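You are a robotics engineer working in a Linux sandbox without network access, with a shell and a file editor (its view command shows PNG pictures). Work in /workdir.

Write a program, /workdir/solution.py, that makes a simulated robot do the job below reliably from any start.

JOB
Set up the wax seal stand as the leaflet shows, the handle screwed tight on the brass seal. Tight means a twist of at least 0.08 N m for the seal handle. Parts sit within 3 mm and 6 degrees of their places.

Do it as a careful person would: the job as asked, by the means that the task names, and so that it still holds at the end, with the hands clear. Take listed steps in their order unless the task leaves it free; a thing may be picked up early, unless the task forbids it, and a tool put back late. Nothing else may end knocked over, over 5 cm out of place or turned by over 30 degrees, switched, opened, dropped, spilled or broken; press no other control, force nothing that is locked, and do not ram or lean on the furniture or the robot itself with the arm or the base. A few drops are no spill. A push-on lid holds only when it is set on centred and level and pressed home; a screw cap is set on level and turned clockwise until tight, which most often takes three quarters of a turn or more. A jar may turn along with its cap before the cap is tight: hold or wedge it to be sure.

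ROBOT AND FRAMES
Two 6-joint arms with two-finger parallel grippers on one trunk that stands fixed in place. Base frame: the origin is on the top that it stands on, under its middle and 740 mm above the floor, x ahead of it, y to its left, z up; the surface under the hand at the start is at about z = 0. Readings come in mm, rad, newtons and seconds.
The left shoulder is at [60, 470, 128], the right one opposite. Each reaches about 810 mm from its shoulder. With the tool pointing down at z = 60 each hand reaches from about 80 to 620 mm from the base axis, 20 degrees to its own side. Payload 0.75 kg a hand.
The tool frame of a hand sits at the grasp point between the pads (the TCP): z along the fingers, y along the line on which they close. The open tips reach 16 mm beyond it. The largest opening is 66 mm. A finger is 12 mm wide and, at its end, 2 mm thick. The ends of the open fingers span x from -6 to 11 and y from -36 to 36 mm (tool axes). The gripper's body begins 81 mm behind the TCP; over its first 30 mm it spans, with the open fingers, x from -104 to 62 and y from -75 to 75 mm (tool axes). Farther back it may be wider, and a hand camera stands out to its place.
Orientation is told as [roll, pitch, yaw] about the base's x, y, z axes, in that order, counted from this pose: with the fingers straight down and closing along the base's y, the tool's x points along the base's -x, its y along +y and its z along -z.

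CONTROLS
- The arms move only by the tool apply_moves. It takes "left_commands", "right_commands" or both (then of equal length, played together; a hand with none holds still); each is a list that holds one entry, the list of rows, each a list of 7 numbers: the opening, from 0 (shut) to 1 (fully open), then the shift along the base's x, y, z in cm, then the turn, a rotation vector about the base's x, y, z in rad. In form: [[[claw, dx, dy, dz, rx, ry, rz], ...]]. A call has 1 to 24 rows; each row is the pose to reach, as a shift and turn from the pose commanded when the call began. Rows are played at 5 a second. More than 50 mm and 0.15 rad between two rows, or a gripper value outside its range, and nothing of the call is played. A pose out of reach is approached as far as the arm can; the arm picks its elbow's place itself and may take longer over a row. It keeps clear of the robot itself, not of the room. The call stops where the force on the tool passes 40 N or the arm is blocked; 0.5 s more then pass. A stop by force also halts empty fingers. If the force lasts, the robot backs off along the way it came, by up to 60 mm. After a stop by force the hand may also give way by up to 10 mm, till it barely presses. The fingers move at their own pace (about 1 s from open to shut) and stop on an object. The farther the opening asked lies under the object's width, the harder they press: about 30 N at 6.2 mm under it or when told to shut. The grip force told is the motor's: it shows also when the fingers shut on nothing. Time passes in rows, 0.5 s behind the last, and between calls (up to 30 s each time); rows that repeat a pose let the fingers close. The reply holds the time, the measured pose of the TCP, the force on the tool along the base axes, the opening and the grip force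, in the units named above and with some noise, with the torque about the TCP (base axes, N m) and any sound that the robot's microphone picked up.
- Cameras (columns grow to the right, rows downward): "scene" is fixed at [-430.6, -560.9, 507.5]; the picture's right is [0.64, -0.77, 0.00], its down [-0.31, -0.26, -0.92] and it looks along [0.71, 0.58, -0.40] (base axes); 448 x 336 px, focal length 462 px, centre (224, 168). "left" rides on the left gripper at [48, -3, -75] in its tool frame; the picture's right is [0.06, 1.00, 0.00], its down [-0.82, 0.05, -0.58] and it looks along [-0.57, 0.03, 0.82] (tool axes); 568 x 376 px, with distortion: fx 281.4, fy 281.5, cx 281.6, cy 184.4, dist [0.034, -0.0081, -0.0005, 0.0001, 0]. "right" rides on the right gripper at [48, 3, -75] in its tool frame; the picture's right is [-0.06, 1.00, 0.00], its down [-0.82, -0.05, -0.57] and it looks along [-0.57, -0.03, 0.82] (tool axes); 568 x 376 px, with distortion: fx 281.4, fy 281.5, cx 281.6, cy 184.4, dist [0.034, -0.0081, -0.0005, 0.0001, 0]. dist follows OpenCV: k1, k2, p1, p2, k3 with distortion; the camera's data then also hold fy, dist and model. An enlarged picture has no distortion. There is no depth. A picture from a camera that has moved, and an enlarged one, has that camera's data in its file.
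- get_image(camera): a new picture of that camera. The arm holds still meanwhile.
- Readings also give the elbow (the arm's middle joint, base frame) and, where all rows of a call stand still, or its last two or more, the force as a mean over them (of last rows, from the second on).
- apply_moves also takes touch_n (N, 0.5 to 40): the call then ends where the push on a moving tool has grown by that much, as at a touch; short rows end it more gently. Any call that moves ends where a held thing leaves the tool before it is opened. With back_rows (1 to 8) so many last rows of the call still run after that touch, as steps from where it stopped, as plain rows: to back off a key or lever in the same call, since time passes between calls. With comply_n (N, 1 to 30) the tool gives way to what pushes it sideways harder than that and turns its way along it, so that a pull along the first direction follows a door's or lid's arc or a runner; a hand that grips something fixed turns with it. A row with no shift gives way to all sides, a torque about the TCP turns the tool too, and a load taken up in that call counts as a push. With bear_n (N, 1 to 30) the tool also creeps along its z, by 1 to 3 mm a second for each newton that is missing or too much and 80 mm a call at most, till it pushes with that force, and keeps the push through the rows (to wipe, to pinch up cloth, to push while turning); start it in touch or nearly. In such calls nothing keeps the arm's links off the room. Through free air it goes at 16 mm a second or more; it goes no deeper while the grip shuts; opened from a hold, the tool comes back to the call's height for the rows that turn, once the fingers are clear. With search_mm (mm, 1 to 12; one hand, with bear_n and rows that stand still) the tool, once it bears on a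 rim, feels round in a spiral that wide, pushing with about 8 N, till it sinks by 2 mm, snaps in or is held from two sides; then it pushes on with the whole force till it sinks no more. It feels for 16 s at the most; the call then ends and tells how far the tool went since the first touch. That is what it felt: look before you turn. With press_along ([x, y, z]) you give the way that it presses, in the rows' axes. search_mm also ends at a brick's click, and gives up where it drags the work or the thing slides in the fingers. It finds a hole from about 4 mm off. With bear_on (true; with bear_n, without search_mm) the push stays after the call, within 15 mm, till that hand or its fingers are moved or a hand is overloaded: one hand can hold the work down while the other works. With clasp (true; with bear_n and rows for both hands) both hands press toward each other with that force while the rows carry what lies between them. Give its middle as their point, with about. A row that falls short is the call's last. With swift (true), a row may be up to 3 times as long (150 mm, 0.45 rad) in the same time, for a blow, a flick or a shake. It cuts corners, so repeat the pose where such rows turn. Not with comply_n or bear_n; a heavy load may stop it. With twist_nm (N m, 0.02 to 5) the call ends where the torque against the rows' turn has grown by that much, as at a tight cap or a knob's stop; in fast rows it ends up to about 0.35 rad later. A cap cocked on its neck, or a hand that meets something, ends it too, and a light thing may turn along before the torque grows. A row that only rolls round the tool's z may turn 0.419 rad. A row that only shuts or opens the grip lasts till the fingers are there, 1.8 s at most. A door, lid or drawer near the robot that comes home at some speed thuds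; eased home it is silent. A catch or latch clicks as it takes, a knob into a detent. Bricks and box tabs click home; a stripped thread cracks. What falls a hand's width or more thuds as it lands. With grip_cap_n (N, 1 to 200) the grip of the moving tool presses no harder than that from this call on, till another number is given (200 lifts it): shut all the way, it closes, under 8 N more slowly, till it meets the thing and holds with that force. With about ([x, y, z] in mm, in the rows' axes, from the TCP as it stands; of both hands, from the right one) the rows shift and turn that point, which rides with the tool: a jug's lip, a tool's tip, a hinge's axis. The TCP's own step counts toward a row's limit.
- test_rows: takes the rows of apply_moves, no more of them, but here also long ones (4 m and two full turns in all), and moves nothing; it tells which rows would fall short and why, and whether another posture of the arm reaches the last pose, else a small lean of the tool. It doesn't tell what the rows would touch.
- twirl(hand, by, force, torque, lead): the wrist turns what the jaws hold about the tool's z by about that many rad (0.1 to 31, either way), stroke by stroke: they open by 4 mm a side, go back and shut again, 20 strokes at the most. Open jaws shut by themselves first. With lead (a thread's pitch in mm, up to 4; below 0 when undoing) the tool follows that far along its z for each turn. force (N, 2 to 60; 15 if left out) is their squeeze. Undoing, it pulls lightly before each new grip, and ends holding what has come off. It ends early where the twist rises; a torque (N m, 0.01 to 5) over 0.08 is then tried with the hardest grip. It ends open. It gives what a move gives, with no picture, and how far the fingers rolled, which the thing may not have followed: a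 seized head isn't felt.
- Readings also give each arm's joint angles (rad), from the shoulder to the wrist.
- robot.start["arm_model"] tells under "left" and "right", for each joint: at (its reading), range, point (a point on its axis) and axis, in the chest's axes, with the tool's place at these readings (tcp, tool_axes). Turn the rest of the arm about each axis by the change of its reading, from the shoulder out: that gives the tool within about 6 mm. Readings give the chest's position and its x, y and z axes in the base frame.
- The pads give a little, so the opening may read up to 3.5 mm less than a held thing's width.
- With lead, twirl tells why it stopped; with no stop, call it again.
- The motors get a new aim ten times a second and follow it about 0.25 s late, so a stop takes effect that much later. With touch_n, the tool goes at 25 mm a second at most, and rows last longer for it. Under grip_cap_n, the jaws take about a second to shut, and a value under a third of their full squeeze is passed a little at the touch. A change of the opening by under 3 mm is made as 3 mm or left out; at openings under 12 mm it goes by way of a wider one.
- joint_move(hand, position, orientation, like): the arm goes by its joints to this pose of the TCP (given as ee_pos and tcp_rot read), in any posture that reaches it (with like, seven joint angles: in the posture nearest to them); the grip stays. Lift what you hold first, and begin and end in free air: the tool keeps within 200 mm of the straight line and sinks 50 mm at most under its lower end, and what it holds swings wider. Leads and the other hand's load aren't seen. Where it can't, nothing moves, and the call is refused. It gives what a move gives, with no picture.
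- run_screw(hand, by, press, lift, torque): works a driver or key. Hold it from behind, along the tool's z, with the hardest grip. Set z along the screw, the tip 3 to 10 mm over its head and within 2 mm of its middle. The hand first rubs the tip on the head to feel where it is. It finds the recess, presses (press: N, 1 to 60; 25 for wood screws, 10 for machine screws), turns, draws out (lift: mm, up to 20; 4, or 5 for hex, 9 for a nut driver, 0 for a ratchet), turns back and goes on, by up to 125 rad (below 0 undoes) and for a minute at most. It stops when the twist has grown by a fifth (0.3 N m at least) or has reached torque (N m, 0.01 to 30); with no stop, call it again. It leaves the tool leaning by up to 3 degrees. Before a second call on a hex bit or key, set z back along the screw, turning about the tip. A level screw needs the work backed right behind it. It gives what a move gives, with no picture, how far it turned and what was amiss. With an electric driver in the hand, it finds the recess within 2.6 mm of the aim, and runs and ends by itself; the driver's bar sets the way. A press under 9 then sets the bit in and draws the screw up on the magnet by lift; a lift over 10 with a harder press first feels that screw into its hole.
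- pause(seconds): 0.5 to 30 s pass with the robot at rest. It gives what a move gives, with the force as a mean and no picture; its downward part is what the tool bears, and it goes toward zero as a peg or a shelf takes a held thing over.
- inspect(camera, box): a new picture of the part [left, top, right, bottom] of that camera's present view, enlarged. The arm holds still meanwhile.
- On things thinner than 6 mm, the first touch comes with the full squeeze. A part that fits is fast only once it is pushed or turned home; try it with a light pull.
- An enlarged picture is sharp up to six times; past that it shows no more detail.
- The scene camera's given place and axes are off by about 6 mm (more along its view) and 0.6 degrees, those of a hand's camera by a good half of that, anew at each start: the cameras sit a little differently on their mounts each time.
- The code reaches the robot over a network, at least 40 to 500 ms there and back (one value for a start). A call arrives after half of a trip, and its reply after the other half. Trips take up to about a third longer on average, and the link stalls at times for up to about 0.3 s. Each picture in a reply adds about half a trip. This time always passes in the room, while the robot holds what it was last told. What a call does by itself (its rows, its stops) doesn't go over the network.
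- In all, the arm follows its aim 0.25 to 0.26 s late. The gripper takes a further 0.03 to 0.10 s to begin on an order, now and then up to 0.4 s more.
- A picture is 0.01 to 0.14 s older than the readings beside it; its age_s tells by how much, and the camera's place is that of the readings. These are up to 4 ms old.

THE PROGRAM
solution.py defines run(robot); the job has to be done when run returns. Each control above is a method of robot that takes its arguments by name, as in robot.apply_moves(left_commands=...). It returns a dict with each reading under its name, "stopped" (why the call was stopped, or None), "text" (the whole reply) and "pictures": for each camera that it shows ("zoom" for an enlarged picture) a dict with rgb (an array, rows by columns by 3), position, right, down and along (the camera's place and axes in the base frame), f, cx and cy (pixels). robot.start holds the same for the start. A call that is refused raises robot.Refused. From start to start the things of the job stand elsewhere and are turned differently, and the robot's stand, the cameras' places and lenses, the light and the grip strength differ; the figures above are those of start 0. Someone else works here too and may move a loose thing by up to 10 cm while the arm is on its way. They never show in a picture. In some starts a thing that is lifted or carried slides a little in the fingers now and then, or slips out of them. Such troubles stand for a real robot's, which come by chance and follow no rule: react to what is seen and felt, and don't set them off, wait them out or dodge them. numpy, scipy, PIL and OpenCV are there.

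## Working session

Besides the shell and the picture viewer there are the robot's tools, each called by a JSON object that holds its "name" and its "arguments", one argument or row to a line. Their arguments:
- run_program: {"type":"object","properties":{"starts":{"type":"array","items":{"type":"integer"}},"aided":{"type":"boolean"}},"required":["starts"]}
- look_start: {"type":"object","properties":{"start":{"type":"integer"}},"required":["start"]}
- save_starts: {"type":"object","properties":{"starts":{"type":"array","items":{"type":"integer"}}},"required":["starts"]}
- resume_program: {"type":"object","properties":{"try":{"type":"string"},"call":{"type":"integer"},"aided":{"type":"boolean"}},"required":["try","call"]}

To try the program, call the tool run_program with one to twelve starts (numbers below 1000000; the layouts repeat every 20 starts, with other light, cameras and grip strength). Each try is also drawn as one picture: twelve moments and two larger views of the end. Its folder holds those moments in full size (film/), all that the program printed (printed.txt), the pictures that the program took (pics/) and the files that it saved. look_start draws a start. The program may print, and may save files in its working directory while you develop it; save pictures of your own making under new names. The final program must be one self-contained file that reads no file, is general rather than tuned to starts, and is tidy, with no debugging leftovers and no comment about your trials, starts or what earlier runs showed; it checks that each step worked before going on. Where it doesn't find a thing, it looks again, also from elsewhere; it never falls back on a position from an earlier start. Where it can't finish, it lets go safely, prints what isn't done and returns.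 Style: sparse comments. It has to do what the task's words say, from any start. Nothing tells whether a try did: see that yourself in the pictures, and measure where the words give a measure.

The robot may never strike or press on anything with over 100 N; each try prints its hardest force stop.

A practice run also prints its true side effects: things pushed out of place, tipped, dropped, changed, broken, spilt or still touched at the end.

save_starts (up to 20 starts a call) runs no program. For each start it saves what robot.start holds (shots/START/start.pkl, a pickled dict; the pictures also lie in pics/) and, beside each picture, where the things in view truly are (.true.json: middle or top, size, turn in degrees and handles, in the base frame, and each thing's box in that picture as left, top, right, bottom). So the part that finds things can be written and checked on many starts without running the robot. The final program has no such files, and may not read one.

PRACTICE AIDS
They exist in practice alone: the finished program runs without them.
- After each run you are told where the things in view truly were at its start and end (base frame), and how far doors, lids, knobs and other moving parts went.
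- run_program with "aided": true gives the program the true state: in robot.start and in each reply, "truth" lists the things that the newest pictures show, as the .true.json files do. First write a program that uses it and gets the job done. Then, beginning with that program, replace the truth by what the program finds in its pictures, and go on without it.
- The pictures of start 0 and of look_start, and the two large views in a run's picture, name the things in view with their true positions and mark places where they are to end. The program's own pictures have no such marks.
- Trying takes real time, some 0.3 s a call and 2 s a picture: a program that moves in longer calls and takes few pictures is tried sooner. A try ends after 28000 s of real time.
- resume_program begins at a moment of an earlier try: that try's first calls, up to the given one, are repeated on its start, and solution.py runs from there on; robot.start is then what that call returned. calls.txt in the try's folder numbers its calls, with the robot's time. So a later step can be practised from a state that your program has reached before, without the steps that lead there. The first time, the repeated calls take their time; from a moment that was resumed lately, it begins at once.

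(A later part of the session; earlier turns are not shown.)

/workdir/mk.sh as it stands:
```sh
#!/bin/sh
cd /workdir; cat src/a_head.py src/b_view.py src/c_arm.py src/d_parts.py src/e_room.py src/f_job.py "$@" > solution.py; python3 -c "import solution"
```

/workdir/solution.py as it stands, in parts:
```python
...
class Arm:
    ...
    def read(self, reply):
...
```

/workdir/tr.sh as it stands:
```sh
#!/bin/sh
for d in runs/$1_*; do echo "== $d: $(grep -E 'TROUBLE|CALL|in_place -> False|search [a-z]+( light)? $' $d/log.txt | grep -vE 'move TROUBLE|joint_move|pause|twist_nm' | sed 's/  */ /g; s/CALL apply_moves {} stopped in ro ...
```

{"name": "run_program", "arguments": {
  "starts": [428,355,372,387,353,401,390,400,326,190,191,192]
}}

```text
start 428: the program ran to its end; ended at 790 s after 452 calls; force stops 0; side effects: none; picture: runs/061_start428/film.png
truly, at the start (base frame, mm): tea light middle [211.0, 230.0, 15.0], turned -34.0 degrees; wax stove middle [295.0, 29.0, 35.0], turned -71.0 degrees; melting spoon middle [121.0, 265.0, 14.0], turned -84.0 degrees; brass seal middle [124.0, -45.0, 21.0], turned 139.0 degrees; seal handle middle [130.0, -195.0, 20.0], turned -64.0 degrees; marble stand middle [195.0, 25.0, 47.0], turned -90.0 degrees; wax seal board middle [215.0, 25.0, 10.0], turned -90.0 degrees; wax seal stand leaflet middle [481.0, 107.0, 133.0], turned -82.0 degrees; envelope pack middle [520.0, 515.0, 10.0], turned -83.0 degrees
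truly, at the end (base frame, mm): tea light middle [195.0, 25.0, 30.0], turned -83.0 degrees; wax stove middle [195.0, 25.0, 50.0], turned -90.0 degrees; melting spoon middle [196.0, 69.0, 80.0], turned -90.0 degrees; brass seal middle [195.0, -43.0, 36.0], turned 178.0 degrees; seal handle middle [195.0, -43.0, 75.0], turned 30.0 degrees; jute twine middle [530.0, -405.0, 37.0], turned 90.0 degrees; wax seal stand leaflet middle [481.0, 107.0, 133.0], turned -82.0 degrees; marble stand middle [195.0, 25.0, 47.0], turned -90.0 degrees; wax seal board middle [215.0, 25.0, 10.0], turned -90.0 degrees

start 355: the program ran to its end; ended at 626 s after 441 calls; force stops 0; side effects: none; picture: runs/061_start355/film.png
truly, at the start (base frame, mm): tea light middle [297.0, -58.0, 15.0], turned -164.0 degrees; wax stove middle [314.0, 100.0, 35.0], turned 67.0 degrees; melting spoon middle [159.0, 222.0, 15.0], turned -18.0 degrees; brass seal middle [214.0, -249.0, 16.0], turned -68.0 degrees; seal handle middle [131.0, -179.0, 20.0], turned 111.0 degrees; wax seal stand leaflet middle [514.0, 16.0, 133.0], turned -90.0 degrees; marble stand middle [195.0, 25.0, 47.0], turned -90.0 degrees; wax seal board middle [215.0, 25.0, 10.0], turned -90.0 degrees; jute twine middle [530.0, -405.0, 37.0], turned 90.0 degrees
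truly, at the end (base frame, mm): tea light middle [194.0, 24.0, 30.0], turned -163.0 degrees; wax stove middle [195.0, 25.0, 50.0], turned 90.0 degrees; melting spoon middle [195.0, 69.0, 80.0], turned -91.0 degrees; brass seal middle [195.0, -43.0, 36.0], turned 88.0 degrees; seal handle middle [195.0, -43.0, 75.0], turned 141.0 degrees; jute twine middle [530.0, -405.0, 37.0], turned 90.0 degrees; marble stand middle [195.0, 25.0, 47.0], turned -90.0 degrees; wax seal stand leaflet middle [514.0, 16.0, 133.0], turned -90.0 degrees

start 372: the program ran to its end; ended at 610 s after 430 calls; force stops 0; side effects: none; picture: runs/061_start372/film.png
truly, at the start (base frame, mm): tea light middle [345.0, 136.0, 15.0], turned 127.0 degrees; wax stove middle [336.0, -160.0, 35.0], turned 177.0 degrees; melting spoon middle [194.0, 218.0, 13.0], turned -85.0 degrees; brass seal middle [170.0, -23.0, 21.0], turned 79.0 degrees; seal handle middle [161.0, -227.0, 20.0], turned -109.0 degrees; marble stand middle [245.0, -25.0, 47.0], turned -90.0 degrees; wax seal board middle [265.0, -25.0, 10.0], turned -90.0 degrees; wax seal stand leaflet middle [525.0, -35.0, 133.0], turned -85.0 degrees; jute twine middle [580.0, -455.0, 37.0], turned 90.0 degrees
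truly, at the end (base frame, mm): tea light middle [245.0, -25.0, 30.0], turned 92.0 degrees; wax stove middle [245.0, -25.0, 50.0], turned 180.0 degrees; melting spoon middle [245.0, 19.0, 80.0], turned -90.0 degrees; brass seal middle [245.0, -93.0, 36.0], turned -2.0 degrees; seal handle middle [245.0, -93.0, 75.0], turned 113.0 degrees; jute twine middle [580.0, -455.0, 37.0], turned 90.0 degrees; envelope pack middle [570.0, 465.0, 10.0], turned -83.0 degrees; marble stand middle [245.0, -25.0, 47.0], turned -90.0 degrees; wax seal board middle [265.0, -25.0, 10.0], turned -90.0 degrees; wax seal stand leaflet middle [525.0, -35.0, 133.0], turned -85.0 degrees

start 387: the program ran to its end; ended at 878 s after 573 calls; force stops 0; side effects: none; picture: runs/061_start387/film.png
truly, at the start (base frame, mm): tea light middle [265.0, 135.0, 15.0], turned 14.0 degrees; wax stove middle [310.0, 57.0, 35.0], turned 27.0 degrees; melting spoon middle [106.0, 125.0, 15.0], turned -86.0 degrees; brass seal middle [124.0, -55.0, 21.0], turned 166.0 degrees; seal handle middle [105.0, -250.0, 19.0], turned 7.0 degrees; wax seal stand leaflet middle [505.0, 73.0, 133.0], turned -91.0 degrees; marble stand middle [195.0, -25.0, 47.0], turned -90.0 degrees; wax seal board middle [215.0, -25.0, 10.0], turned -90.0 degrees; envelope pack middle [520.0, 465.0, 10.0], turned -83.0 degrees; jute twine middle [530.0, -455.0, 37.0], turned 90.0 degrees
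truly, at the end (base frame, mm): tea light middle [195.0, -25.0, 30.0], turned 9.0 degrees; wax stove middle [195.0, -25.0, 50.0], turned 0.0 degrees; melting spoon middle [195.0, 19.0, 80.0], turned -90.0 degrees; brass seal middle [195.0, -93.0, 36.0], turned -92.0 degrees; seal handle middle [195.0, -93.0, 75.0], turned 128.0 degrees; jute twine middle [530.0, -455.0, 37.0], turned 90.0 degrees; wax seal stand leaflet middle [505.0, 73.0, 133.0], turned -91.0 degrees; marble stand middle [195.0, -25.0, 47.0], turned -90.0 degrees

start 353: the program ran to its end; ended at 660 s after 472 calls; force stops 0; side effects: none; picture: runs/061_start353/film.png
truly, at the start (base frame, mm): tea light middle [402.0, 180.0, 15.0], turned -72.0 degrees; wax stove middle [304.0, -147.0, 35.0], turned 41.0 degrees; melting spoon middle [242.0, 246.0, 15.0], turned 87.0 degrees; brass seal middle [254.0, -250.0, 16.0], turned 74.0 degrees; seal handle middle [193.0, -151.0, 16.0], turned -126.0 degrees; marble stand middle [295.0, 25.0, 47.0], turned -90.0 degrees; wax seal board middle [315.0, 25.0, 10.0], turned -90.0 degrees; wax seal stand leaflet middle [604.0, -34.0, 133.0], turned -90.0 degrees; jute twine middle [630.0, -405.0, 37.0], turned 90.0 degrees
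truly, at the end (base frame, mm): tea light middle [295.0, 25.0, 30.0], turned -117.0 degrees; wax stove middle [294.0, 25.0, 50.0], turned 90.0 degrees; melting spoon middle [294.0, 69.0, 80.0], turned -90.0 degrees; brass seal middle [295.0, -43.0, 36.0], turned 88.0 degrees; seal handle middle [295.0, -43.0, 75.0], turned 136.0 degrees; jute twine middle [630.0, -405.0, 37.0], turned 90.0 degrees; marble stand middle [295.0, 25.0, 47.0], turned -90.0 degrees; wax seal board middle [315.0, 25.0, 10.0], turned -90.0 degrees

start 401: the program ran to its end; ended at 696 s after 524 calls; force stops 0; side effects: none; picture: runs/061_start401/film.png
truly, at the start (base frame, mm): tea light middle [334.0, 185.0, 15.0], turned -46.0 degrees; wax stove middle [357.0, 35.0, 35.0], turned -45.0 degrees; melting spoon middle [170.0, 222.0, 14.0], turned 7.0 degrees; brass seal middle [132.0, -231.0, 17.0], turned -123.0 degrees; seal handle middle [226.0, -133.0, 20.0], turned -179.0 degrees; wax seal stand leaflet middle [526.0, -28.0, 133.0], turned -89.0 degrees; marble stand middle [245.0, 25.0, 47.0], turned -90.0 degrees; wax seal board middle [265.0, 25.0, 10.0], turned -90.0 degrees; jute twine middle [580.0, -405.0, 37.0], turned 90.0 degrees
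truly, at the end (base frame, mm): tea light middle [244.0, 24.0, 30.0], turned -86.0 degrees; wax stove middle [245.0, 25.0, 50.0], turned -90.0 degrees; melting spoon middle [245.0, 68.0, 80.0], turned -90.0 degrees; brass seal middle [245.0, -43.0, 36.0], turned 179.0 degrees; seal handle middle [245.0, -43.0, 75.0], turned 98.0 degrees; jute twine middle [580.0, -405.0, 37.0], turned 90.0 degrees; marble stand middle [245.0, 25.0, 47.0], turned -90.0 degrees; wax seal board middle [265.0, 25.0, 10.0], turned -90.0 degrees; wax seal stand leaflet middle [526.0, -28.0, 133.0], turned -89.0 degrees

start 390: the program ran to its end; ended at 826 s after 500 calls; force stops 0; side effects: none; picture: runs/061_start390/film.png
truly, at the start (base frame, mm): wax stove middle [299.0, -62.0, 35.0], turned 71.0 degrees; melting spoon middle [77.0, 245.0, 12.0], turned 38.0 degrees; brass seal middle [271.0, -232.0, 21.0], turned -155.0 degrees; seal handle middle [96.0, -65.0, 18.0], turned 66.0 degrees; wax seal stand leaflet middle [469.0, 151.0, 133.0], turned -93.0 degrees; marble stand middle [195.0, 25.0, 47.0], turned -90.0 degrees; wax seal board middle [215.0, 25.0, 10.0], turned -90.0 degrees
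truly, at the end (base frame, mm): tea light middle [196.0, 24.0, 30.0], turned -117.0 degrees; wax stove middle [196.0, 23.0, 50.0], turned 90.0 degrees; melting spoon middle [196.0, 67.0, 80.0], turned -90.0 degrees; brass seal middle [196.0, -45.0, 36.0], turned 178.0 degrees; seal handle middle [196.0, -45.0, 75.0], turned 149.0 degrees; jute twine middle [530.0, -405.0, 37.0], turned 90.0 degrees; wax seal stand leaflet middle [469.0, 151.0, 133.0], turned -93.0 degrees; marble stand middle [196.0, 23.0, 47.0], turned -90.0 degrees; wax seal board middle [215.0, 25.0, 10.0], turned -90.0 degrees

start 400: the program ran to its end; ended at 633 s after 412 calls; force stops 0; side effects: none; picture: runs/061_start400/film.png
truly, at the start (base frame, mm): tea light middle [281.0, -31.0, 15.0], turned 124.0 degrees; wax stove middle [317.0, -195.0, 35.0], turned -108.0 degrees; melting spoon middle [261.0, 191.0, 11.0], turned 158.0 degrees; brass seal middle [103.0, -192.0, 21.0], turned 160.0 degrees; seal handle middle [158.0, -219.0, 20.0], turned 135.0 degrees; marble stand middle [195.0, -75.0, 47.0], turned -90.0 degrees; wax seal board middle [215.0, -75.0, 10.0], turned -90.0 degrees; wax seal stand leaflet middle [481.0, -130.0, 133.0], turned -92.0 degrees; jute twine middle [530.0, -505.0, 37.0], turned 90.0 degrees
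truly, at the end (base frame, mm): tea light middle [195.0, -75.0, 30.0], turned 123.0 degrees; wax stove middle [195.0, -75.0, 50.0], turned -90.0 degrees; melting spoon middle [195.0, -32.0, 80.0], turned -90.0 degrees; brass seal middle [195.0, -143.0, 36.0], turned 89.0 degrees; seal handle middle [195.0, -143.0, 75.0], turned 168.0 degrees; jute twine middle [530.0, -505.0, 37.0], turned 90.0 degrees; wax seal stand leaflet middle [481.0, -130.0, 133.0], turned -92.0 degrees; marble stand middle [195.0, -75.0, 47.0], turned -90.0 degrees; wax seal board middle [215.0, -75.0, 10.0], turned -90.0 degrees

start 326: the program ran to its end; ended at 718 s after 514 calls; force stops 0; side effects: none; picture: runs/061_start326/film.png
truly, at the start (base frame, mm): tea light middle [344.0, 138.0, 15.0], turned 166.0 degrees; wax stove middle [367.0, 25.0, 35.0], turned -9.0 degrees; melting spoon middle [265.0, 290.0, 11.0], turned 161.0 degrees; brass seal middle [152.0, 124.0, 21.0], turned 175.0 degrees; seal handle middle [176.0, -10.0, 20.0], turned 67.0 degrees; jute twine middle [580.0, -405.0, 37.0], turned 90.0 degrees; marble stand middle [245.0, 25.0, 47.0], turned -90.0 degrees; wax seal board middle [265.0, 25.0, 10.0], turned -90.0 degrees; envelope pack middle [570.0, 515.0, 10.0], turned -83.0 degrees; wax seal stand leaflet middle [521.0, -5.0, 133.0], turned -92.0 degrees
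truly, at the end (base frame, mm): tea light middle [244.0, 25.0, 30.0], turned 168.0 degrees; wax stove middle [245.0, 25.0, 50.0], turned 0.0 degrees; melting spoon middle [245.0, 69.0, 80.0], turned -90.0 degrees; brass seal middle [245.0, -43.0, 36.0], turned -92.0 degrees; seal handle middle [245.0, -43.0, 75.0], turned -26.0 degrees; jute twine middle [580.0, -405.0, 37.0], turned 90.0 degrees; envelope pack middle [570.0, 515.0, 10.0], turned -83.0 degrees; marble stand middle [245.0, 25.0, 47.0], turned -90.0 degrees; wax seal board middle [265.0, 25.0, 10.0], turned -90.0 degrees

start 190: the program ran to its end; ended at 781 s after 478 calls; force stops 0; side effects: none; picture: runs/061_start190/film.png
truly, at the start (base frame, mm): tea light middle [233.0, 233.0, 15.0], turned -117.0 degrees; wax stove middle [299.0, -62.0, 35.0], turned 71.0 degrees; melting spoon middle [77.0, 245.0, 12.0], turned 38.0 degrees; brass seal middle [271.0, -232.0, 21.0], turned -155.0 degrees; seal handle middle [96.0, -65.0, 18.0], turned 66.0 degrees; wax seal stand leaflet middle [469.0, 151.0, 133.0], turned -93.0 degrees; marble stand middle [195.0, 25.0, 47.0], turned -90.0 degrees; wax seal board middle [215.0, 25.0, 10.0], turned -90.0 degrees; jute twine middle [530.0, -405.0, 37.0], turned 90.0 degrees
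truly, at the end (base frame, mm): tea light middle [195.0, 24.0, 30.0], turned -120.0 degrees; wax stove middle [195.0, 25.0, 50.0], turned 90.0 degrees; melting spoon middle [195.0, 68.0, 80.0], turned -90.0 degrees; brass seal middle [195.0, -43.0, 36.0], turned 178.0 degrees; seal handle middle [195.0, -43.0, 75.0], turned 133.0 degrees; jute twine middle [530.0, -405.0, 37.0], turned 90.0 degrees; wax seal stand leaflet middle [469.0, 151.0, 133.0], turned -93.0 degrees; marble stand middle [195.0, 25.0, 47.0], turned -90.0 degrees; wax seal board middle [215.0, 25.0, 10.0], turned -90.0 degrees

start 191: the program ran to its end; ended at 650 s after 463 calls; force stops 0; side effects: none; picture: runs/061_start191/film.png
truly, at the start (base frame, mm): tea light middle [369.0, -92.0, 15.0], turned -30.0 degrees; wax stove middle [341.0, -221.0, 35.0], turned -157.0 degrees; melting spoon middle [357.0, 219.0, 11.0], turned 5.0 degrees; brass seal middle [162.0, 113.0, 21.0], turned -104.0 degrees; seal handle middle [238.0, -200.0, 20.0], turned -27.0 degrees; marble stand middle [245.0, -25.0, 47.0], turned -90.0 degrees; wax seal board middle [265.0, -25.0, 10.0], turned -90.0 degrees; wax seal stand leaflet middle [545.0, -77.0, 133.0], turned -91.0 degrees
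truly, at the end (base frame, mm): tea light middle [246.0, -25.0, 30.0], turned -26.0 degrees; wax stove middle [245.0, -25.0, 50.0], turned -91.0 degrees; melting spoon middle [244.0, 18.0, 80.0], turned -90.0 degrees; brass seal middle [245.0, -93.0, 36.0], turned -92.0 degrees; seal handle middle [245.0, -93.0, 75.0], turned 133.0 degrees; jute twine middle [580.0, -455.0, 37.0], turned 90.0 degrees; envelope pack middle [570.0, 465.0, 10.0], turned -83.0 degrees; wax seal stand leaflet middle [545.0, -77.0, 133.0], turned -91.0 degrees; marble stand middle [245.0, -25.0, 47.0], turned -90.0 degrees; wax seal board middle [265.0, -25.0, 10.0], turned -90.0 degrees

start 192: the program ran to its end; ended at 645 s after 458 calls; force stops 0; side effects: none; picture: runs/061_start192/film.png
truly, at the start (base frame, mm): tea light middle [345.0, 136.0, 15.0], turned 127.0 degrees; wax stove middle [336.0, -160.0, 35.0], turned 177.0 degrees; melting spoon middle [194.0, 218.0, 13.0], turned -85.0 degrees; brass seal middle [170.0, -23.0, 21.0], turned 79.0 degrees; seal handle middle [161.0, -227.0, 20.0], turned -109.0 degrees; marble stand middle [245.0, -25.0, 47.0], turned -90.0 degrees; wax seal stand leaflet middle [525.0, -35.0, 133.0], turned -85.0 degrees; wax seal board middle [265.0, -25.0, 10.0], turned -90.0 degrees
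truly, at the end (base frame, mm): tea light middle [244.0, -25.0, 30.0], turned 89.0 degrees; wax stove middle [244.0, -26.0, 50.0], turned -180.0 degrees; melting spoon middle [244.0, 18.0, 80.0], turned -90.0 degrees; brass seal middle [244.0, -94.0, 36.0], turned -2.0 degrees; seal handle middle [244.0, -94.0, 75.0], turned 132.0 degrees; jute twine middle [580.0, -455.0, 37.0], turned 90.0 degrees; marble stand middle [244.0, -26.0, 47.0], turned -90.0 degrees; wax seal board middle [265.0, -25.0, 10.0], turned -90.0 degrees; wax seal stand leaflet middle [525.0, -35.0, 133.0], turned -85.0 degrees
```

```bash
cd /workdir; ./tr.sh 061; for d in runs/061_*; do echo "$d $(grep -a UNDONE $d/log.txt) $(grep -a 'bears_twist -> True' $d/log.txt | tail -1)"; done
```

```text
== runs/061_start190: 
== runs/061_start191: 
== runs/061_start192: 
== runs/061_start326: 
== runs/061_start353: 
== runs/061_start355: 
== runs/061_start372: 
== runs/061_start387:  310 (right hand): the held thing left the tool; the commanded pose is now | 310 set_down TROUBLE a move was stopped: stopped in row 3 (right hand): th| 324 search handle |
== runs/061_start390: 
== runs/061_start400: 
== runs/061_start401: 
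== runs/061_start428: 
runs/061_start190  478  UNDONE []  457   bears_twist -> True least 0.193 twist 0.24 q5 0.64
runs/061_start191  463  UNDONE []  441   bears_twist -> True least 0.185 twist 0.24 q5 0.63
runs/061_start192  458  UNDONE []  437   bears_twist -> True least 0.188 twist 0.20 q5 0.53
runs/061_start326  514  UNDONE []  493   bears_twist -> True least 0.174 twist 0.25 q5 0.64
runs/061_start353  472  UNDONE []  451   bears_twist -> True least 0.183 twist 0.23 q5 0.74
runs/061_start355  441  UNDONE []  420   bears_twist -> True least 0.186 twist 0.26 q5 0.74
runs/061_start372  430  UNDONE []  409   bears_twist -> True least 0.183 twist 0.22 q5 0.53
runs/061_start387  573  UNDONE []  553   bears_twist -> True least 0.182 twist 0.20 q5 0.44
runs/061_start390  500  UNDONE []  479   bears_twist -> True least 0.166 twist 0.17 q5 0.64
runs/061_start400  412  UNDONE []  391   bears_twist -> True least 0.174 twist 0.15 q5 0.45
runs/061_start401  524  UNDONE []  503   bears_twist -> True least 0.197 twist 0.35 q5 0.53
runs/061_start428  452  UNDONE []  431   bears_twist -> True least 0.190 twist 0.23 q5 0.64
```

```bash
cd /workdir && ./mk.sh && wc -l solution.py && awk 'length>120' solution.py; python3 -m pyflakes solution.py 2>&1 | head; python3 - <<'E'
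import re,ast,collections
s=open('solution.py').read(); t=ast.parse(s)
names=set()
for n in ast.walk(t):
    if isinstance(n,(ast.FunctionDef,ast.ClassDef)): names.add(n.name)
    if isinstance(n,ast.Name) and isinstance(n.ctx,ast.Store): names.add(n.id)
    if isinstance(n,ast.Attribute) and isinstance(n.ctx,ast.Store): names.add(n.attr)
    if isinstance(n,ast.arg): names.add(n.arg)
print([n for n in names if len(re.findall(r'\b'+n+r'\b',s))<2])
print(len(re.findall(r'^\s*#',s,re.M)),'comments')
print([l for l in s.splitlines() if 'open(' in l or 'print(' in l])
E
cp solution.py final_candidate2.py
```

```text
1786 solution.py
python3.13: No module named pyflakes
['__call__', '__matmul__', 'run', '__getitem__']
23 comments
['        print("Stopped: %s." % trouble)', '    print("Not done: %s." % "; ".join(job.undone()) if job.undone() else "Done.")']
```

{"name": "run_program", "arguments": {
  "starts": [500,501,502,503,504,505,506,507,508,509,510,511]
}}

```text
start 500: the program ran to its end; ended at 764 s after 551 calls; force stops 0; side effects: none; picture: runs/062_start500/film.png
truly, at the start (base frame, mm): tea light middle [281.0, -31.0, 15.0], turned 124.0 degrees; wax stove middle [317.0, -195.0, 35.0], turned -108.0 degrees; melting spoon middle [261.0, 190.0, 11.0], turned 158.0 degrees; brass seal middle [103.0, -192.0, 21.0], turned 160.0 degrees; seal handle middle [158.0, -219.0, 20.0], turned 135.0 degrees; wax seal stand leaflet middle [481.0, -130.0, 133.0], turned -92.0 degrees; marble stand middle [195.0, -75.0, 47.0], turned -90.0 degrees; wax seal board middle [215.0, -75.0, 10.0], turned -90.0 degrees; jute twine middle [530.0, -505.0, 37.0], turned 90.0 degrees
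truly, at the end (base frame, mm): tea light middle [195.0, -75.0, 30.0], turned 118.0 degrees; wax stove middle [195.0, -75.0, 50.0], turned -90.0 degrees; melting spoon middle [195.0, -32.0, 80.0], turned -90.0 degrees; brass seal middle [195.0, -143.0, 36.0], turned 88.0 degrees; seal handle middle [195.0, -143.0, 75.0], turned 145.0 degrees; envelope pack middle [520.0, 415.0, 10.0], turned -83.0 degrees; wax seal stand leaflet middle [481.0, -130.0, 133.0], turned -92.0 degrees; marble stand middle [195.0, -75.0, 47.0], turned -90.0 degrees; wax seal board middle [215.0, -75.0, 10.0], turned -90.0 degrees
Done.

start 501: the program ran to its end; ended at 684 s after 473 calls; force stops 0; side effects: none; picture: runs/062_start501/film.png
truly, at the start (base frame, mm): tea light middle [334.0, 185.0, 15.0], turned -46.0 degrees; wax stove middle [357.0, 35.0, 35.0], turned -45.0 degrees; melting spoon middle [170.0, 222.0, 14.0], turned 7.0 degrees; brass seal middle [132.0, -231.0, 17.0], turned -123.0 degrees; seal handle middle [227.0, -133.0, 20.0], turned -179.0 degrees; wax seal stand leaflet middle [526.0, -28.0, 133.0], turned -89.0 degrees; marble stand middle [245.0, 25.0, 47.0], turned -90.0 degrees; wax seal board middle [265.0, 25.0, 10.0], turned -90.0 degrees; jute twine middle [580.0, -405.0, 37.0], turned 90.0 degrees
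truly, at the end (base frame, mm): tea light middle [245.0, 26.0, 30.0], turned -83.0 degrees; wax stove middle [245.0, 25.0, 50.0], turned -90.0 degrees; melting spoon middle [245.0, 69.0, 80.0], turned -90.0 degrees; brass seal middle [245.0, -43.0, 36.0], turned 178.0 degrees; seal handle middle [245.0, -43.0, 75.0], turned 103.0 degrees; jute twine middle [580.0, -405.0, 37.0], turned 90.0 degrees; marble stand middle [245.0, 25.0, 47.0], turned -90.0 degrees; wax seal board middle [265.0, 25.0, 10.0], turned -90.0 degrees; wax seal stand leaflet middle [526.0, -28.0, 133.0], turned -89.0 degrees
Done.

start 502: the program ran to its end; ended at 755 s after 473 calls; force stops 0; side effects: none; picture: runs/062_start502/film.png
truly, at the start (base frame, mm): tea light middle [306.0, 90.0, 15.0], turned 148.0 degrees; wax stove middle [301.0, -110.0, 35.0], turned 121.0 degrees; melting spoon middle [155.0, 246.0, 15.0], turned 25.0 degrees; brass seal middle [107.0, -220.0, 21.0], turned 28.0 degrees; seal handle middle [276.0, -205.0, 20.0], turned 94.0 degrees; wax seal stand leaflet middle [484.0, 8.0, 133.0], turned -94.0 degrees; marble stand middle [195.0, 25.0, 47.0], turned -90.0 degrees; wax seal board middle [215.0, 25.0, 10.0], turned -90.0 degrees; jute twine middle [530.0, -405.0, 37.0], turned 90.0 degrees
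truly, at the end (base frame, mm): tea light middle [195.0, 25.0, 30.0], turned 115.0 degrees; wax stove middle [195.0, 25.0, 50.0], turned -180.0 degrees; melting spoon middle [195.0, 69.0, 80.0], turned -90.0 degrees; brass seal middle [195.0, -43.0, 36.0], turned -2.0 degrees; seal handle middle [195.0, -43.0, 75.0], turned 109.0 degrees; jute twine middle [530.0, -405.0, 37.0], turned 90.0 degrees; marble stand middle [195.0, 25.0, 47.0], turned -90.0 degrees; wax seal stand leaflet middle [484.0, 8.0, 133.0], turned -94.0 degrees; wax seal board middle [215.0, 25.0, 10.0], turned -90.0 degrees
Done.

start 503: the program ran to its end; ended at 703 s after 462 calls; force stops 0; side effects: none; picture: runs/062_start503/film.png
truly, at the start (base frame, mm): tea light middle [290.0, 8.0, 15.0], turned -75.0 degrees; wax stove middle [281.0, -138.0, 35.0], turned 162.0 degrees; melting spoon middle [241.0, 253.0, 15.0], turned 14.0 degrees; seal handle middle [300.0, -233.0, 17.0], turned -90.0 degrees; wax seal stand leaflet middle [480.0, 91.0, 133.0], turned -86.0 degrees; marble stand middle [195.0, 25.0, 47.0], turned -90.0 degrees; wax seal board middle [215.0, 25.0, 10.0], turned -90.0 degrees; jute twine middle [530.0, -405.0, 37.0], turned 90.0 degrees
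truly, at the end (base frame, mm): tea light middle [195.0, 25.0, 30.0], turned -73.0 degrees; wax stove middle [195.0, 25.0, 50.0], turned 180.0 degrees; melting spoon middle [195.0, 69.0, 80.0], turned -90.0 degrees; brass seal middle [195.0, -43.0, 36.0], turned 178.0 degrees; seal handle middle [195.0, -43.0, 75.0], turned -155.0 degrees; jute twine middle [530.0, -405.0, 37.0], turned 90.0 degrees; envelope pack middle [520.0, 515.0, 10.0], turned -83.0 degrees; wax seal stand leaflet middle [480.0, 91.0, 133.0], turned -86.0 degrees; marble stand middle [195.0, 25.0, 47.0], turned -90.0 degrees
Done.

start 504: the program ran to its end; ended at 639 s after 451 calls; force stops 0; side effects: none; picture: runs/062_start504/film.png
truly, at the start (base frame, mm): tea light middle [256.0, 159.0, 15.0], turned -71.0 degrees; wax stove middle [357.0, -197.0, 35.0], turned 124.0 degrees; melting spoon middle [140.0, 169.0, 12.0], turned -74.0 degrees; brass seal middle [151.0, -242.0, 21.0], turned 65.0 degrees; seal handle middle [161.0, -193.0, 19.0], turned -178.0 degrees; wax seal stand leaflet middle [524.0, 42.0, 133.0], turned -87.0 degrees; marble stand middle [245.0, -25.0, 47.0], turned -90.0 degrees; wax seal board middle [265.0, -25.0, 10.0], turned -90.0 degrees; jute twine middle [580.0, -455.0, 37.0], turned 90.0 degrees
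truly, at the end (base frame, mm): tea light middle [245.0, -26.0, 30.0], turned -69.0 degrees; wax stove middle [245.0, -26.0, 50.0], turned 180.0 degrees; melting spoon middle [245.0, 18.0, 80.0], turned -90.0 degrees; brass seal middle [245.0, -93.0, 36.0], turned 88.0 degrees; seal handle middle [245.0, -93.0, 75.0], turned 145.0 degrees; jute twine middle [580.0, -455.0, 37.0], turned 90.0 degrees; wax seal stand leaflet middle [524.0, 42.0, 133.0], turned -87.0 degrees; marble stand middle [245.0, -25.0, 47.0], turned -90.0 degrees; wax seal board middle [265.0, -25.0, 10.0], turned -90.0 degrees
Done.

start 505: the program ran to its end; ended at 813 s after 465 calls; force stops 0; side effects: none; picture: runs/062_start505/film.png
truly, at the start (base frame, mm): tea light middle [327.0, 71.0, 15.0], turned 165.0 degrees; wax stove middle [359.0, -58.0, 35.0], turned 161.0 degrees; melting spoon middle [198.0, 142.0, 15.0], turned -180.0 degrees; brass seal middle [232.0, -211.0, 21.0], turned -25.0 degrees; seal handle middle [285.0, -343.0, 17.0], turned -84.0 degrees; marble stand middle [245.0, -75.0, 47.0], turned -90.0 degrees; wax seal board middle [265.0, -75.0, 10.0], turned -90.0 degrees; wax seal stand leaflet middle [542.0, -165.0, 133.0], turned -97.0 degrees; jute twine middle [580.0, -505.0, 37.0], turned 90.0 degrees
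truly, at the end (base frame, mm): tea light middle [245.0, -75.0, 30.0], turned 171.0 degrees; wax stove middle [244.0, -75.0, 50.0], turned 180.0 degrees; melting spoon middle [245.0, -32.0, 80.0], turned -91.0 degrees; brass seal middle [245.0, -143.0, 36.0], turned -2.0 degrees; seal handle middle [245.0, -143.0, 75.0], turned 12.0 degrees; envelope pack middle [570.0, 415.0, 10.0], turned -83.0 degrees; jute twine middle [580.0, -505.0, 37.0], turned 90.0 degrees; wax seal stand leaflet middle [542.0, -165.0, 133.0], turned -97.0 degrees; marble stand middle [245.0, -75.0, 47.0], turned -90.0 degrees; wax seal board middle [265.0, -75.0, 10.0], turned -90.0 degrees
Done.

start 506: the program ran to its end; ended at 691 s after 432 calls; force stops 0; side effects: none; picture: runs/062_start506/film.png
truly, at the start (base frame, mm): tea light middle [344.0, 138.0, 15.0], turned 166.0 degrees; wax stove middle [367.0, 25.0, 35.0], turned -9.0 degrees; melting spoon middle [264.0, 290.0, 11.0], turned 161.0 degrees; brass seal middle [152.0, 124.0, 21.0], turned 175.0 degrees; seal handle middle [176.0, -10.0, 20.0], turned 67.0 degrees; marble stand middle [245.0, 25.0, 47.0], turned -90.0 degrees; wax seal board middle [265.0, 25.0, 10.0], turned -90.0 degrees; wax seal stand leaflet middle [521.0, -5.0, 133.0], turned -92.0 degrees
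truly, at the end (base frame, mm): tea light middle [245.0, 25.0, 30.0], turned 134.0 degrees; wax stove middle [244.0, 25.0, 50.0], turned 0.0 degrees; melting spoon middle [245.0, 69.0, 80.0], turned -90.0 degrees; brass seal middle [245.0, -43.0, 36.0], turned -92.0 degrees; seal handle middle [245.0, -43.0, 75.0], turned 7.0 degrees; jute twine middle [580.0, -405.0, 37.0], turned 90.0 degrees; envelope pack middle [570.0, 515.0, 10.0], turned -83.0 degrees; marble stand middle [245.0, 25.0, 47.0], turned -90.0 degrees; wax seal board middle [265.0, 25.0, 10.0], turned -90.0 degrees
Done.

start 507: the program ran to its end; ended at 806 s after 539 calls; force stops 0; side effects: none; picture: runs/062_start507/film.png
truly, at the start (base frame, mm): tea light middle [265.0, 135.0, 15.0], turned 14.0 degrees; wax stove middle [310.0, 57.0, 35.0], turned 27.0 degrees; melting spoon middle [106.0, 125.0, 15.0], turned -86.0 degrees; brass seal middle [124.0, -55.0, 21.0], turned 166.0 degrees; seal handle middle [105.0, -250.0, 19.0], turned 7.0 degrees; wax seal stand leaflet middle [505.0, 73.0, 133.0], turned -91.0 degrees; marble stand middle [195.0, -25.0, 47.0], turned -90.0 degrees; wax seal board middle [215.0, -25.0, 10.0], turned -90.0 degrees; envelope pack middle [520.0, 465.0, 10.0], turned -83.0 degrees; jute twine middle [530.0, -455.0, 37.0], turned 90.0 degrees
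truly, at the end (base frame, mm): tea light middle [195.0, -24.0, 30.0], turned 13.0 degrees; wax stove middle [196.0, -24.0, 50.0], turned 0.0 degrees; melting spoon middle [196.0, 19.0, 80.0], turned -90.0 degrees; brass seal middle [195.0, -92.0, 36.0], turned 88.0 degrees; seal handle middle [195.0, -92.0, 75.0], turned 144.0 degrees; jute twine middle [530.0, -455.0, 37.0], turned 90.0 degrees; wax seal stand leaflet middle [505.0, 73.0, 133.0], turned -91.0 degrees; marble stand middle [195.0, -24.0, 47.0], turned -90.0 degrees
Done.

start 508: the program ran to its end; ended at 829 s after 519 calls; force stops 0; side effects: none; picture: runs/062_start508/film.png
truly, at the start (base frame, mm): tea light middle [211.0, 230.0, 15.0], turned -34.0 degrees; wax stove middle [295.0, 29.0, 35.0], turned -71.0 degrees; melting spoon middle [121.0, 265.0, 14.0], turned -84.0 degrees; brass seal middle [124.0, -45.0, 21.0], turned 139.0 degrees; seal handle middle [130.0, -195.0, 20.0], turned -64.0 degrees; marble stand middle [195.0, 25.0, 47.0], turned -90.0 degrees; wax seal board middle [215.0, 25.0, 10.0], turned -90.0 degrees; wax seal stand leaflet middle [481.0, 107.0, 133.0], turned -82.0 degrees; envelope pack middle [520.0, 515.0, 10.0], turned -83.0 degrees
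truly, at the end (base frame, mm): tea light middle [195.0, 25.0, 30.0], turned -30.0 degrees; wax stove middle [195.0, 25.0, 50.0], turned -90.0 degrees; melting spoon middle [195.0, 69.0, 80.0], turned -90.0 degrees; brass seal middle [195.0, -43.0, 36.0], turned 178.0 degrees; seal handle middle [195.0, -43.0, 75.0], turned 128.0 degrees; jute twine middle [530.0, -405.0, 37.0], turned 90.0 degrees; wax seal stand leaflet middle [481.0, 107.0, 133.0], turned -82.0 degrees; marble stand middle [195.0, 25.0, 47.0], turned -90.0 degrees; wax seal board middle [215.0, 25.0, 10.0], turned -90.0 degrees
Done.

start 509: the program ran to its end; ended at 683 s after 511 calls; force stops 0; side effects: none; picture: runs/062_start509/film.png
truly, at the start (base frame, mm): tea light middle [290.0, 191.0, 15.0], turned 78.0 degrees; wax stove middle [331.0, -54.0, 35.0], turned -1.0 degrees; melting spoon middle [170.0, 168.0, 15.0], turned -77.0 degrees; brass seal middle [192.0, -243.0, 21.0], turned 115.0 degrees; seal handle middle [264.0, -268.0, 20.0], turned 0.0 degrees; wax seal stand leaflet middle [499.0, 14.0, 133.0], turned -85.0 degrees; marble stand middle [195.0, -25.0, 47.0], turned -90.0 degrees; wax seal board middle [215.0, -25.0, 10.0], turned -90.0 degrees; jute twine middle [530.0, -455.0, 37.0], turned 90.0 degrees
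truly, at the end (base frame, mm): tea light middle [195.0, -25.0, 30.0], turned 45.0 degrees; wax stove middle [195.0, -25.0, 50.0], turned 0.0 degrees; melting spoon middle [196.0, 19.0, 80.0], turned -91.0 degrees; brass seal middle [195.0, -93.0, 36.0], turned 178.0 degrees; seal handle middle [195.0, -93.0, 75.0], turned 29.0 degrees; jute twine middle [530.0, -455.0, 37.0], turned 90.0 degrees
Done.

start 510: the program ran to its end; ended at 784 s after 534 calls; force stops 0; side effects: none; picture: runs/062_start510/film.png
truly, at the start (base frame, mm): tea light middle [233.0, 233.0, 15.0], turned -117.0 degrees; wax stove middle [299.0, -62.0, 35.0], turned 71.0 degrees; melting spoon middle [77.0, 245.0, 12.0], turned 38.0 degrees; brass seal middle [271.0, -232.0, 21.0], turned -155.0 degrees; seal handle middle [96.0, -65.0, 18.0], turned 66.0 degrees; wax seal stand leaflet middle [469.0, 151.0, 133.0], turned -93.0 degrees; marble stand middle [195.0, 25.0, 47.0], turned -90.0 degrees; wax seal board middle [215.0, 25.0, 10.0], turned -90.0 degrees; jute twine middle [530.0, -405.0, 37.0], turned 90.0 degrees
truly, at the end (base frame, mm): tea light middle [195.0, 26.0, 30.0], turned -127.0 degrees; wax stove middle [195.0, 25.0, 50.0], turned 90.0 degrees; melting spoon middle [195.0, 68.0, 80.0], turned -90.0 degrees; brass seal middle [195.0, -43.0, 36.0], turned 178.0 degrees; seal handle middle [195.0, -43.0, 75.0], turned 134.0 degrees; jute twine middle [530.0, -405.0, 37.0], turned 90.0 degrees; wax seal stand leaflet middle [469.0, 151.0, 133.0], turned -93.0 degrees; envelope pack middle [520.0, 515.0, 10.0], turned -83.0 degrees; marble stand middle [195.0, 25.0, 47.0], turned -90.0 degrees; wax seal board middle [215.0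, 25.0, 10.0], turned -90.0 degrees
Done.

start 511: the program ran to its end; ended at 680 s after 456 calls; force stops 0; side effects: none; picture: runs/062_start511/film.png
truly, at the start (base frame, mm): tea light middle [369.0, -92.0, 15.0], turned -30.0 degrees; wax stove middle [341.0, -221.0, 35.0], turned -157.0 degrees; melting spoon middle [357.0, 219.0, 11.0], turned 5.0 degrees; brass seal middle [162.0, 113.0, 21.0], turned -104.0 degrees; seal handle middle [238.0, -200.0, 20.0], turned -27.0 degrees; marble stand middle [245.0, -25.0, 47.0], turned -90.0 degrees; wax seal stand leaflet middle [545.0, -77.0, 133.0], turned -91.0 degrees; wax seal board middle [265.0, -25.0, 10.0], turned -90.0 degrees; jute twine middle [580.0, -455.0, 37.0], turned 90.0 degrees
truly, at the end (base frame, mm): tea light middle [245.0, -25.0, 30.0], turned -27.0 degrees; wax stove middle [245.0, -25.0, 50.0], turned -91.0 degrees; melting spoon middle [245.0, 19.0, 80.0], turned -90.0 degrees; brass seal middle [245.0, -93.0, 36.0], turned -92.0 degrees; seal handle middle [245.0, -93.0, 75.0], turned 135.0 degrees; jute twine middle [580.0, -455.0, 37.0], turned 90.0 degrees; wax seal stand leaflet middle [545.0, -77.0, 133.0], turned -91.0 degrees; marble stand middle [245.0, -25.0, 47.0], turned -90.0 degrees; wax seal board middle [265.0, -25.0, 10.0], turned -90.0 degrees
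Done.
```

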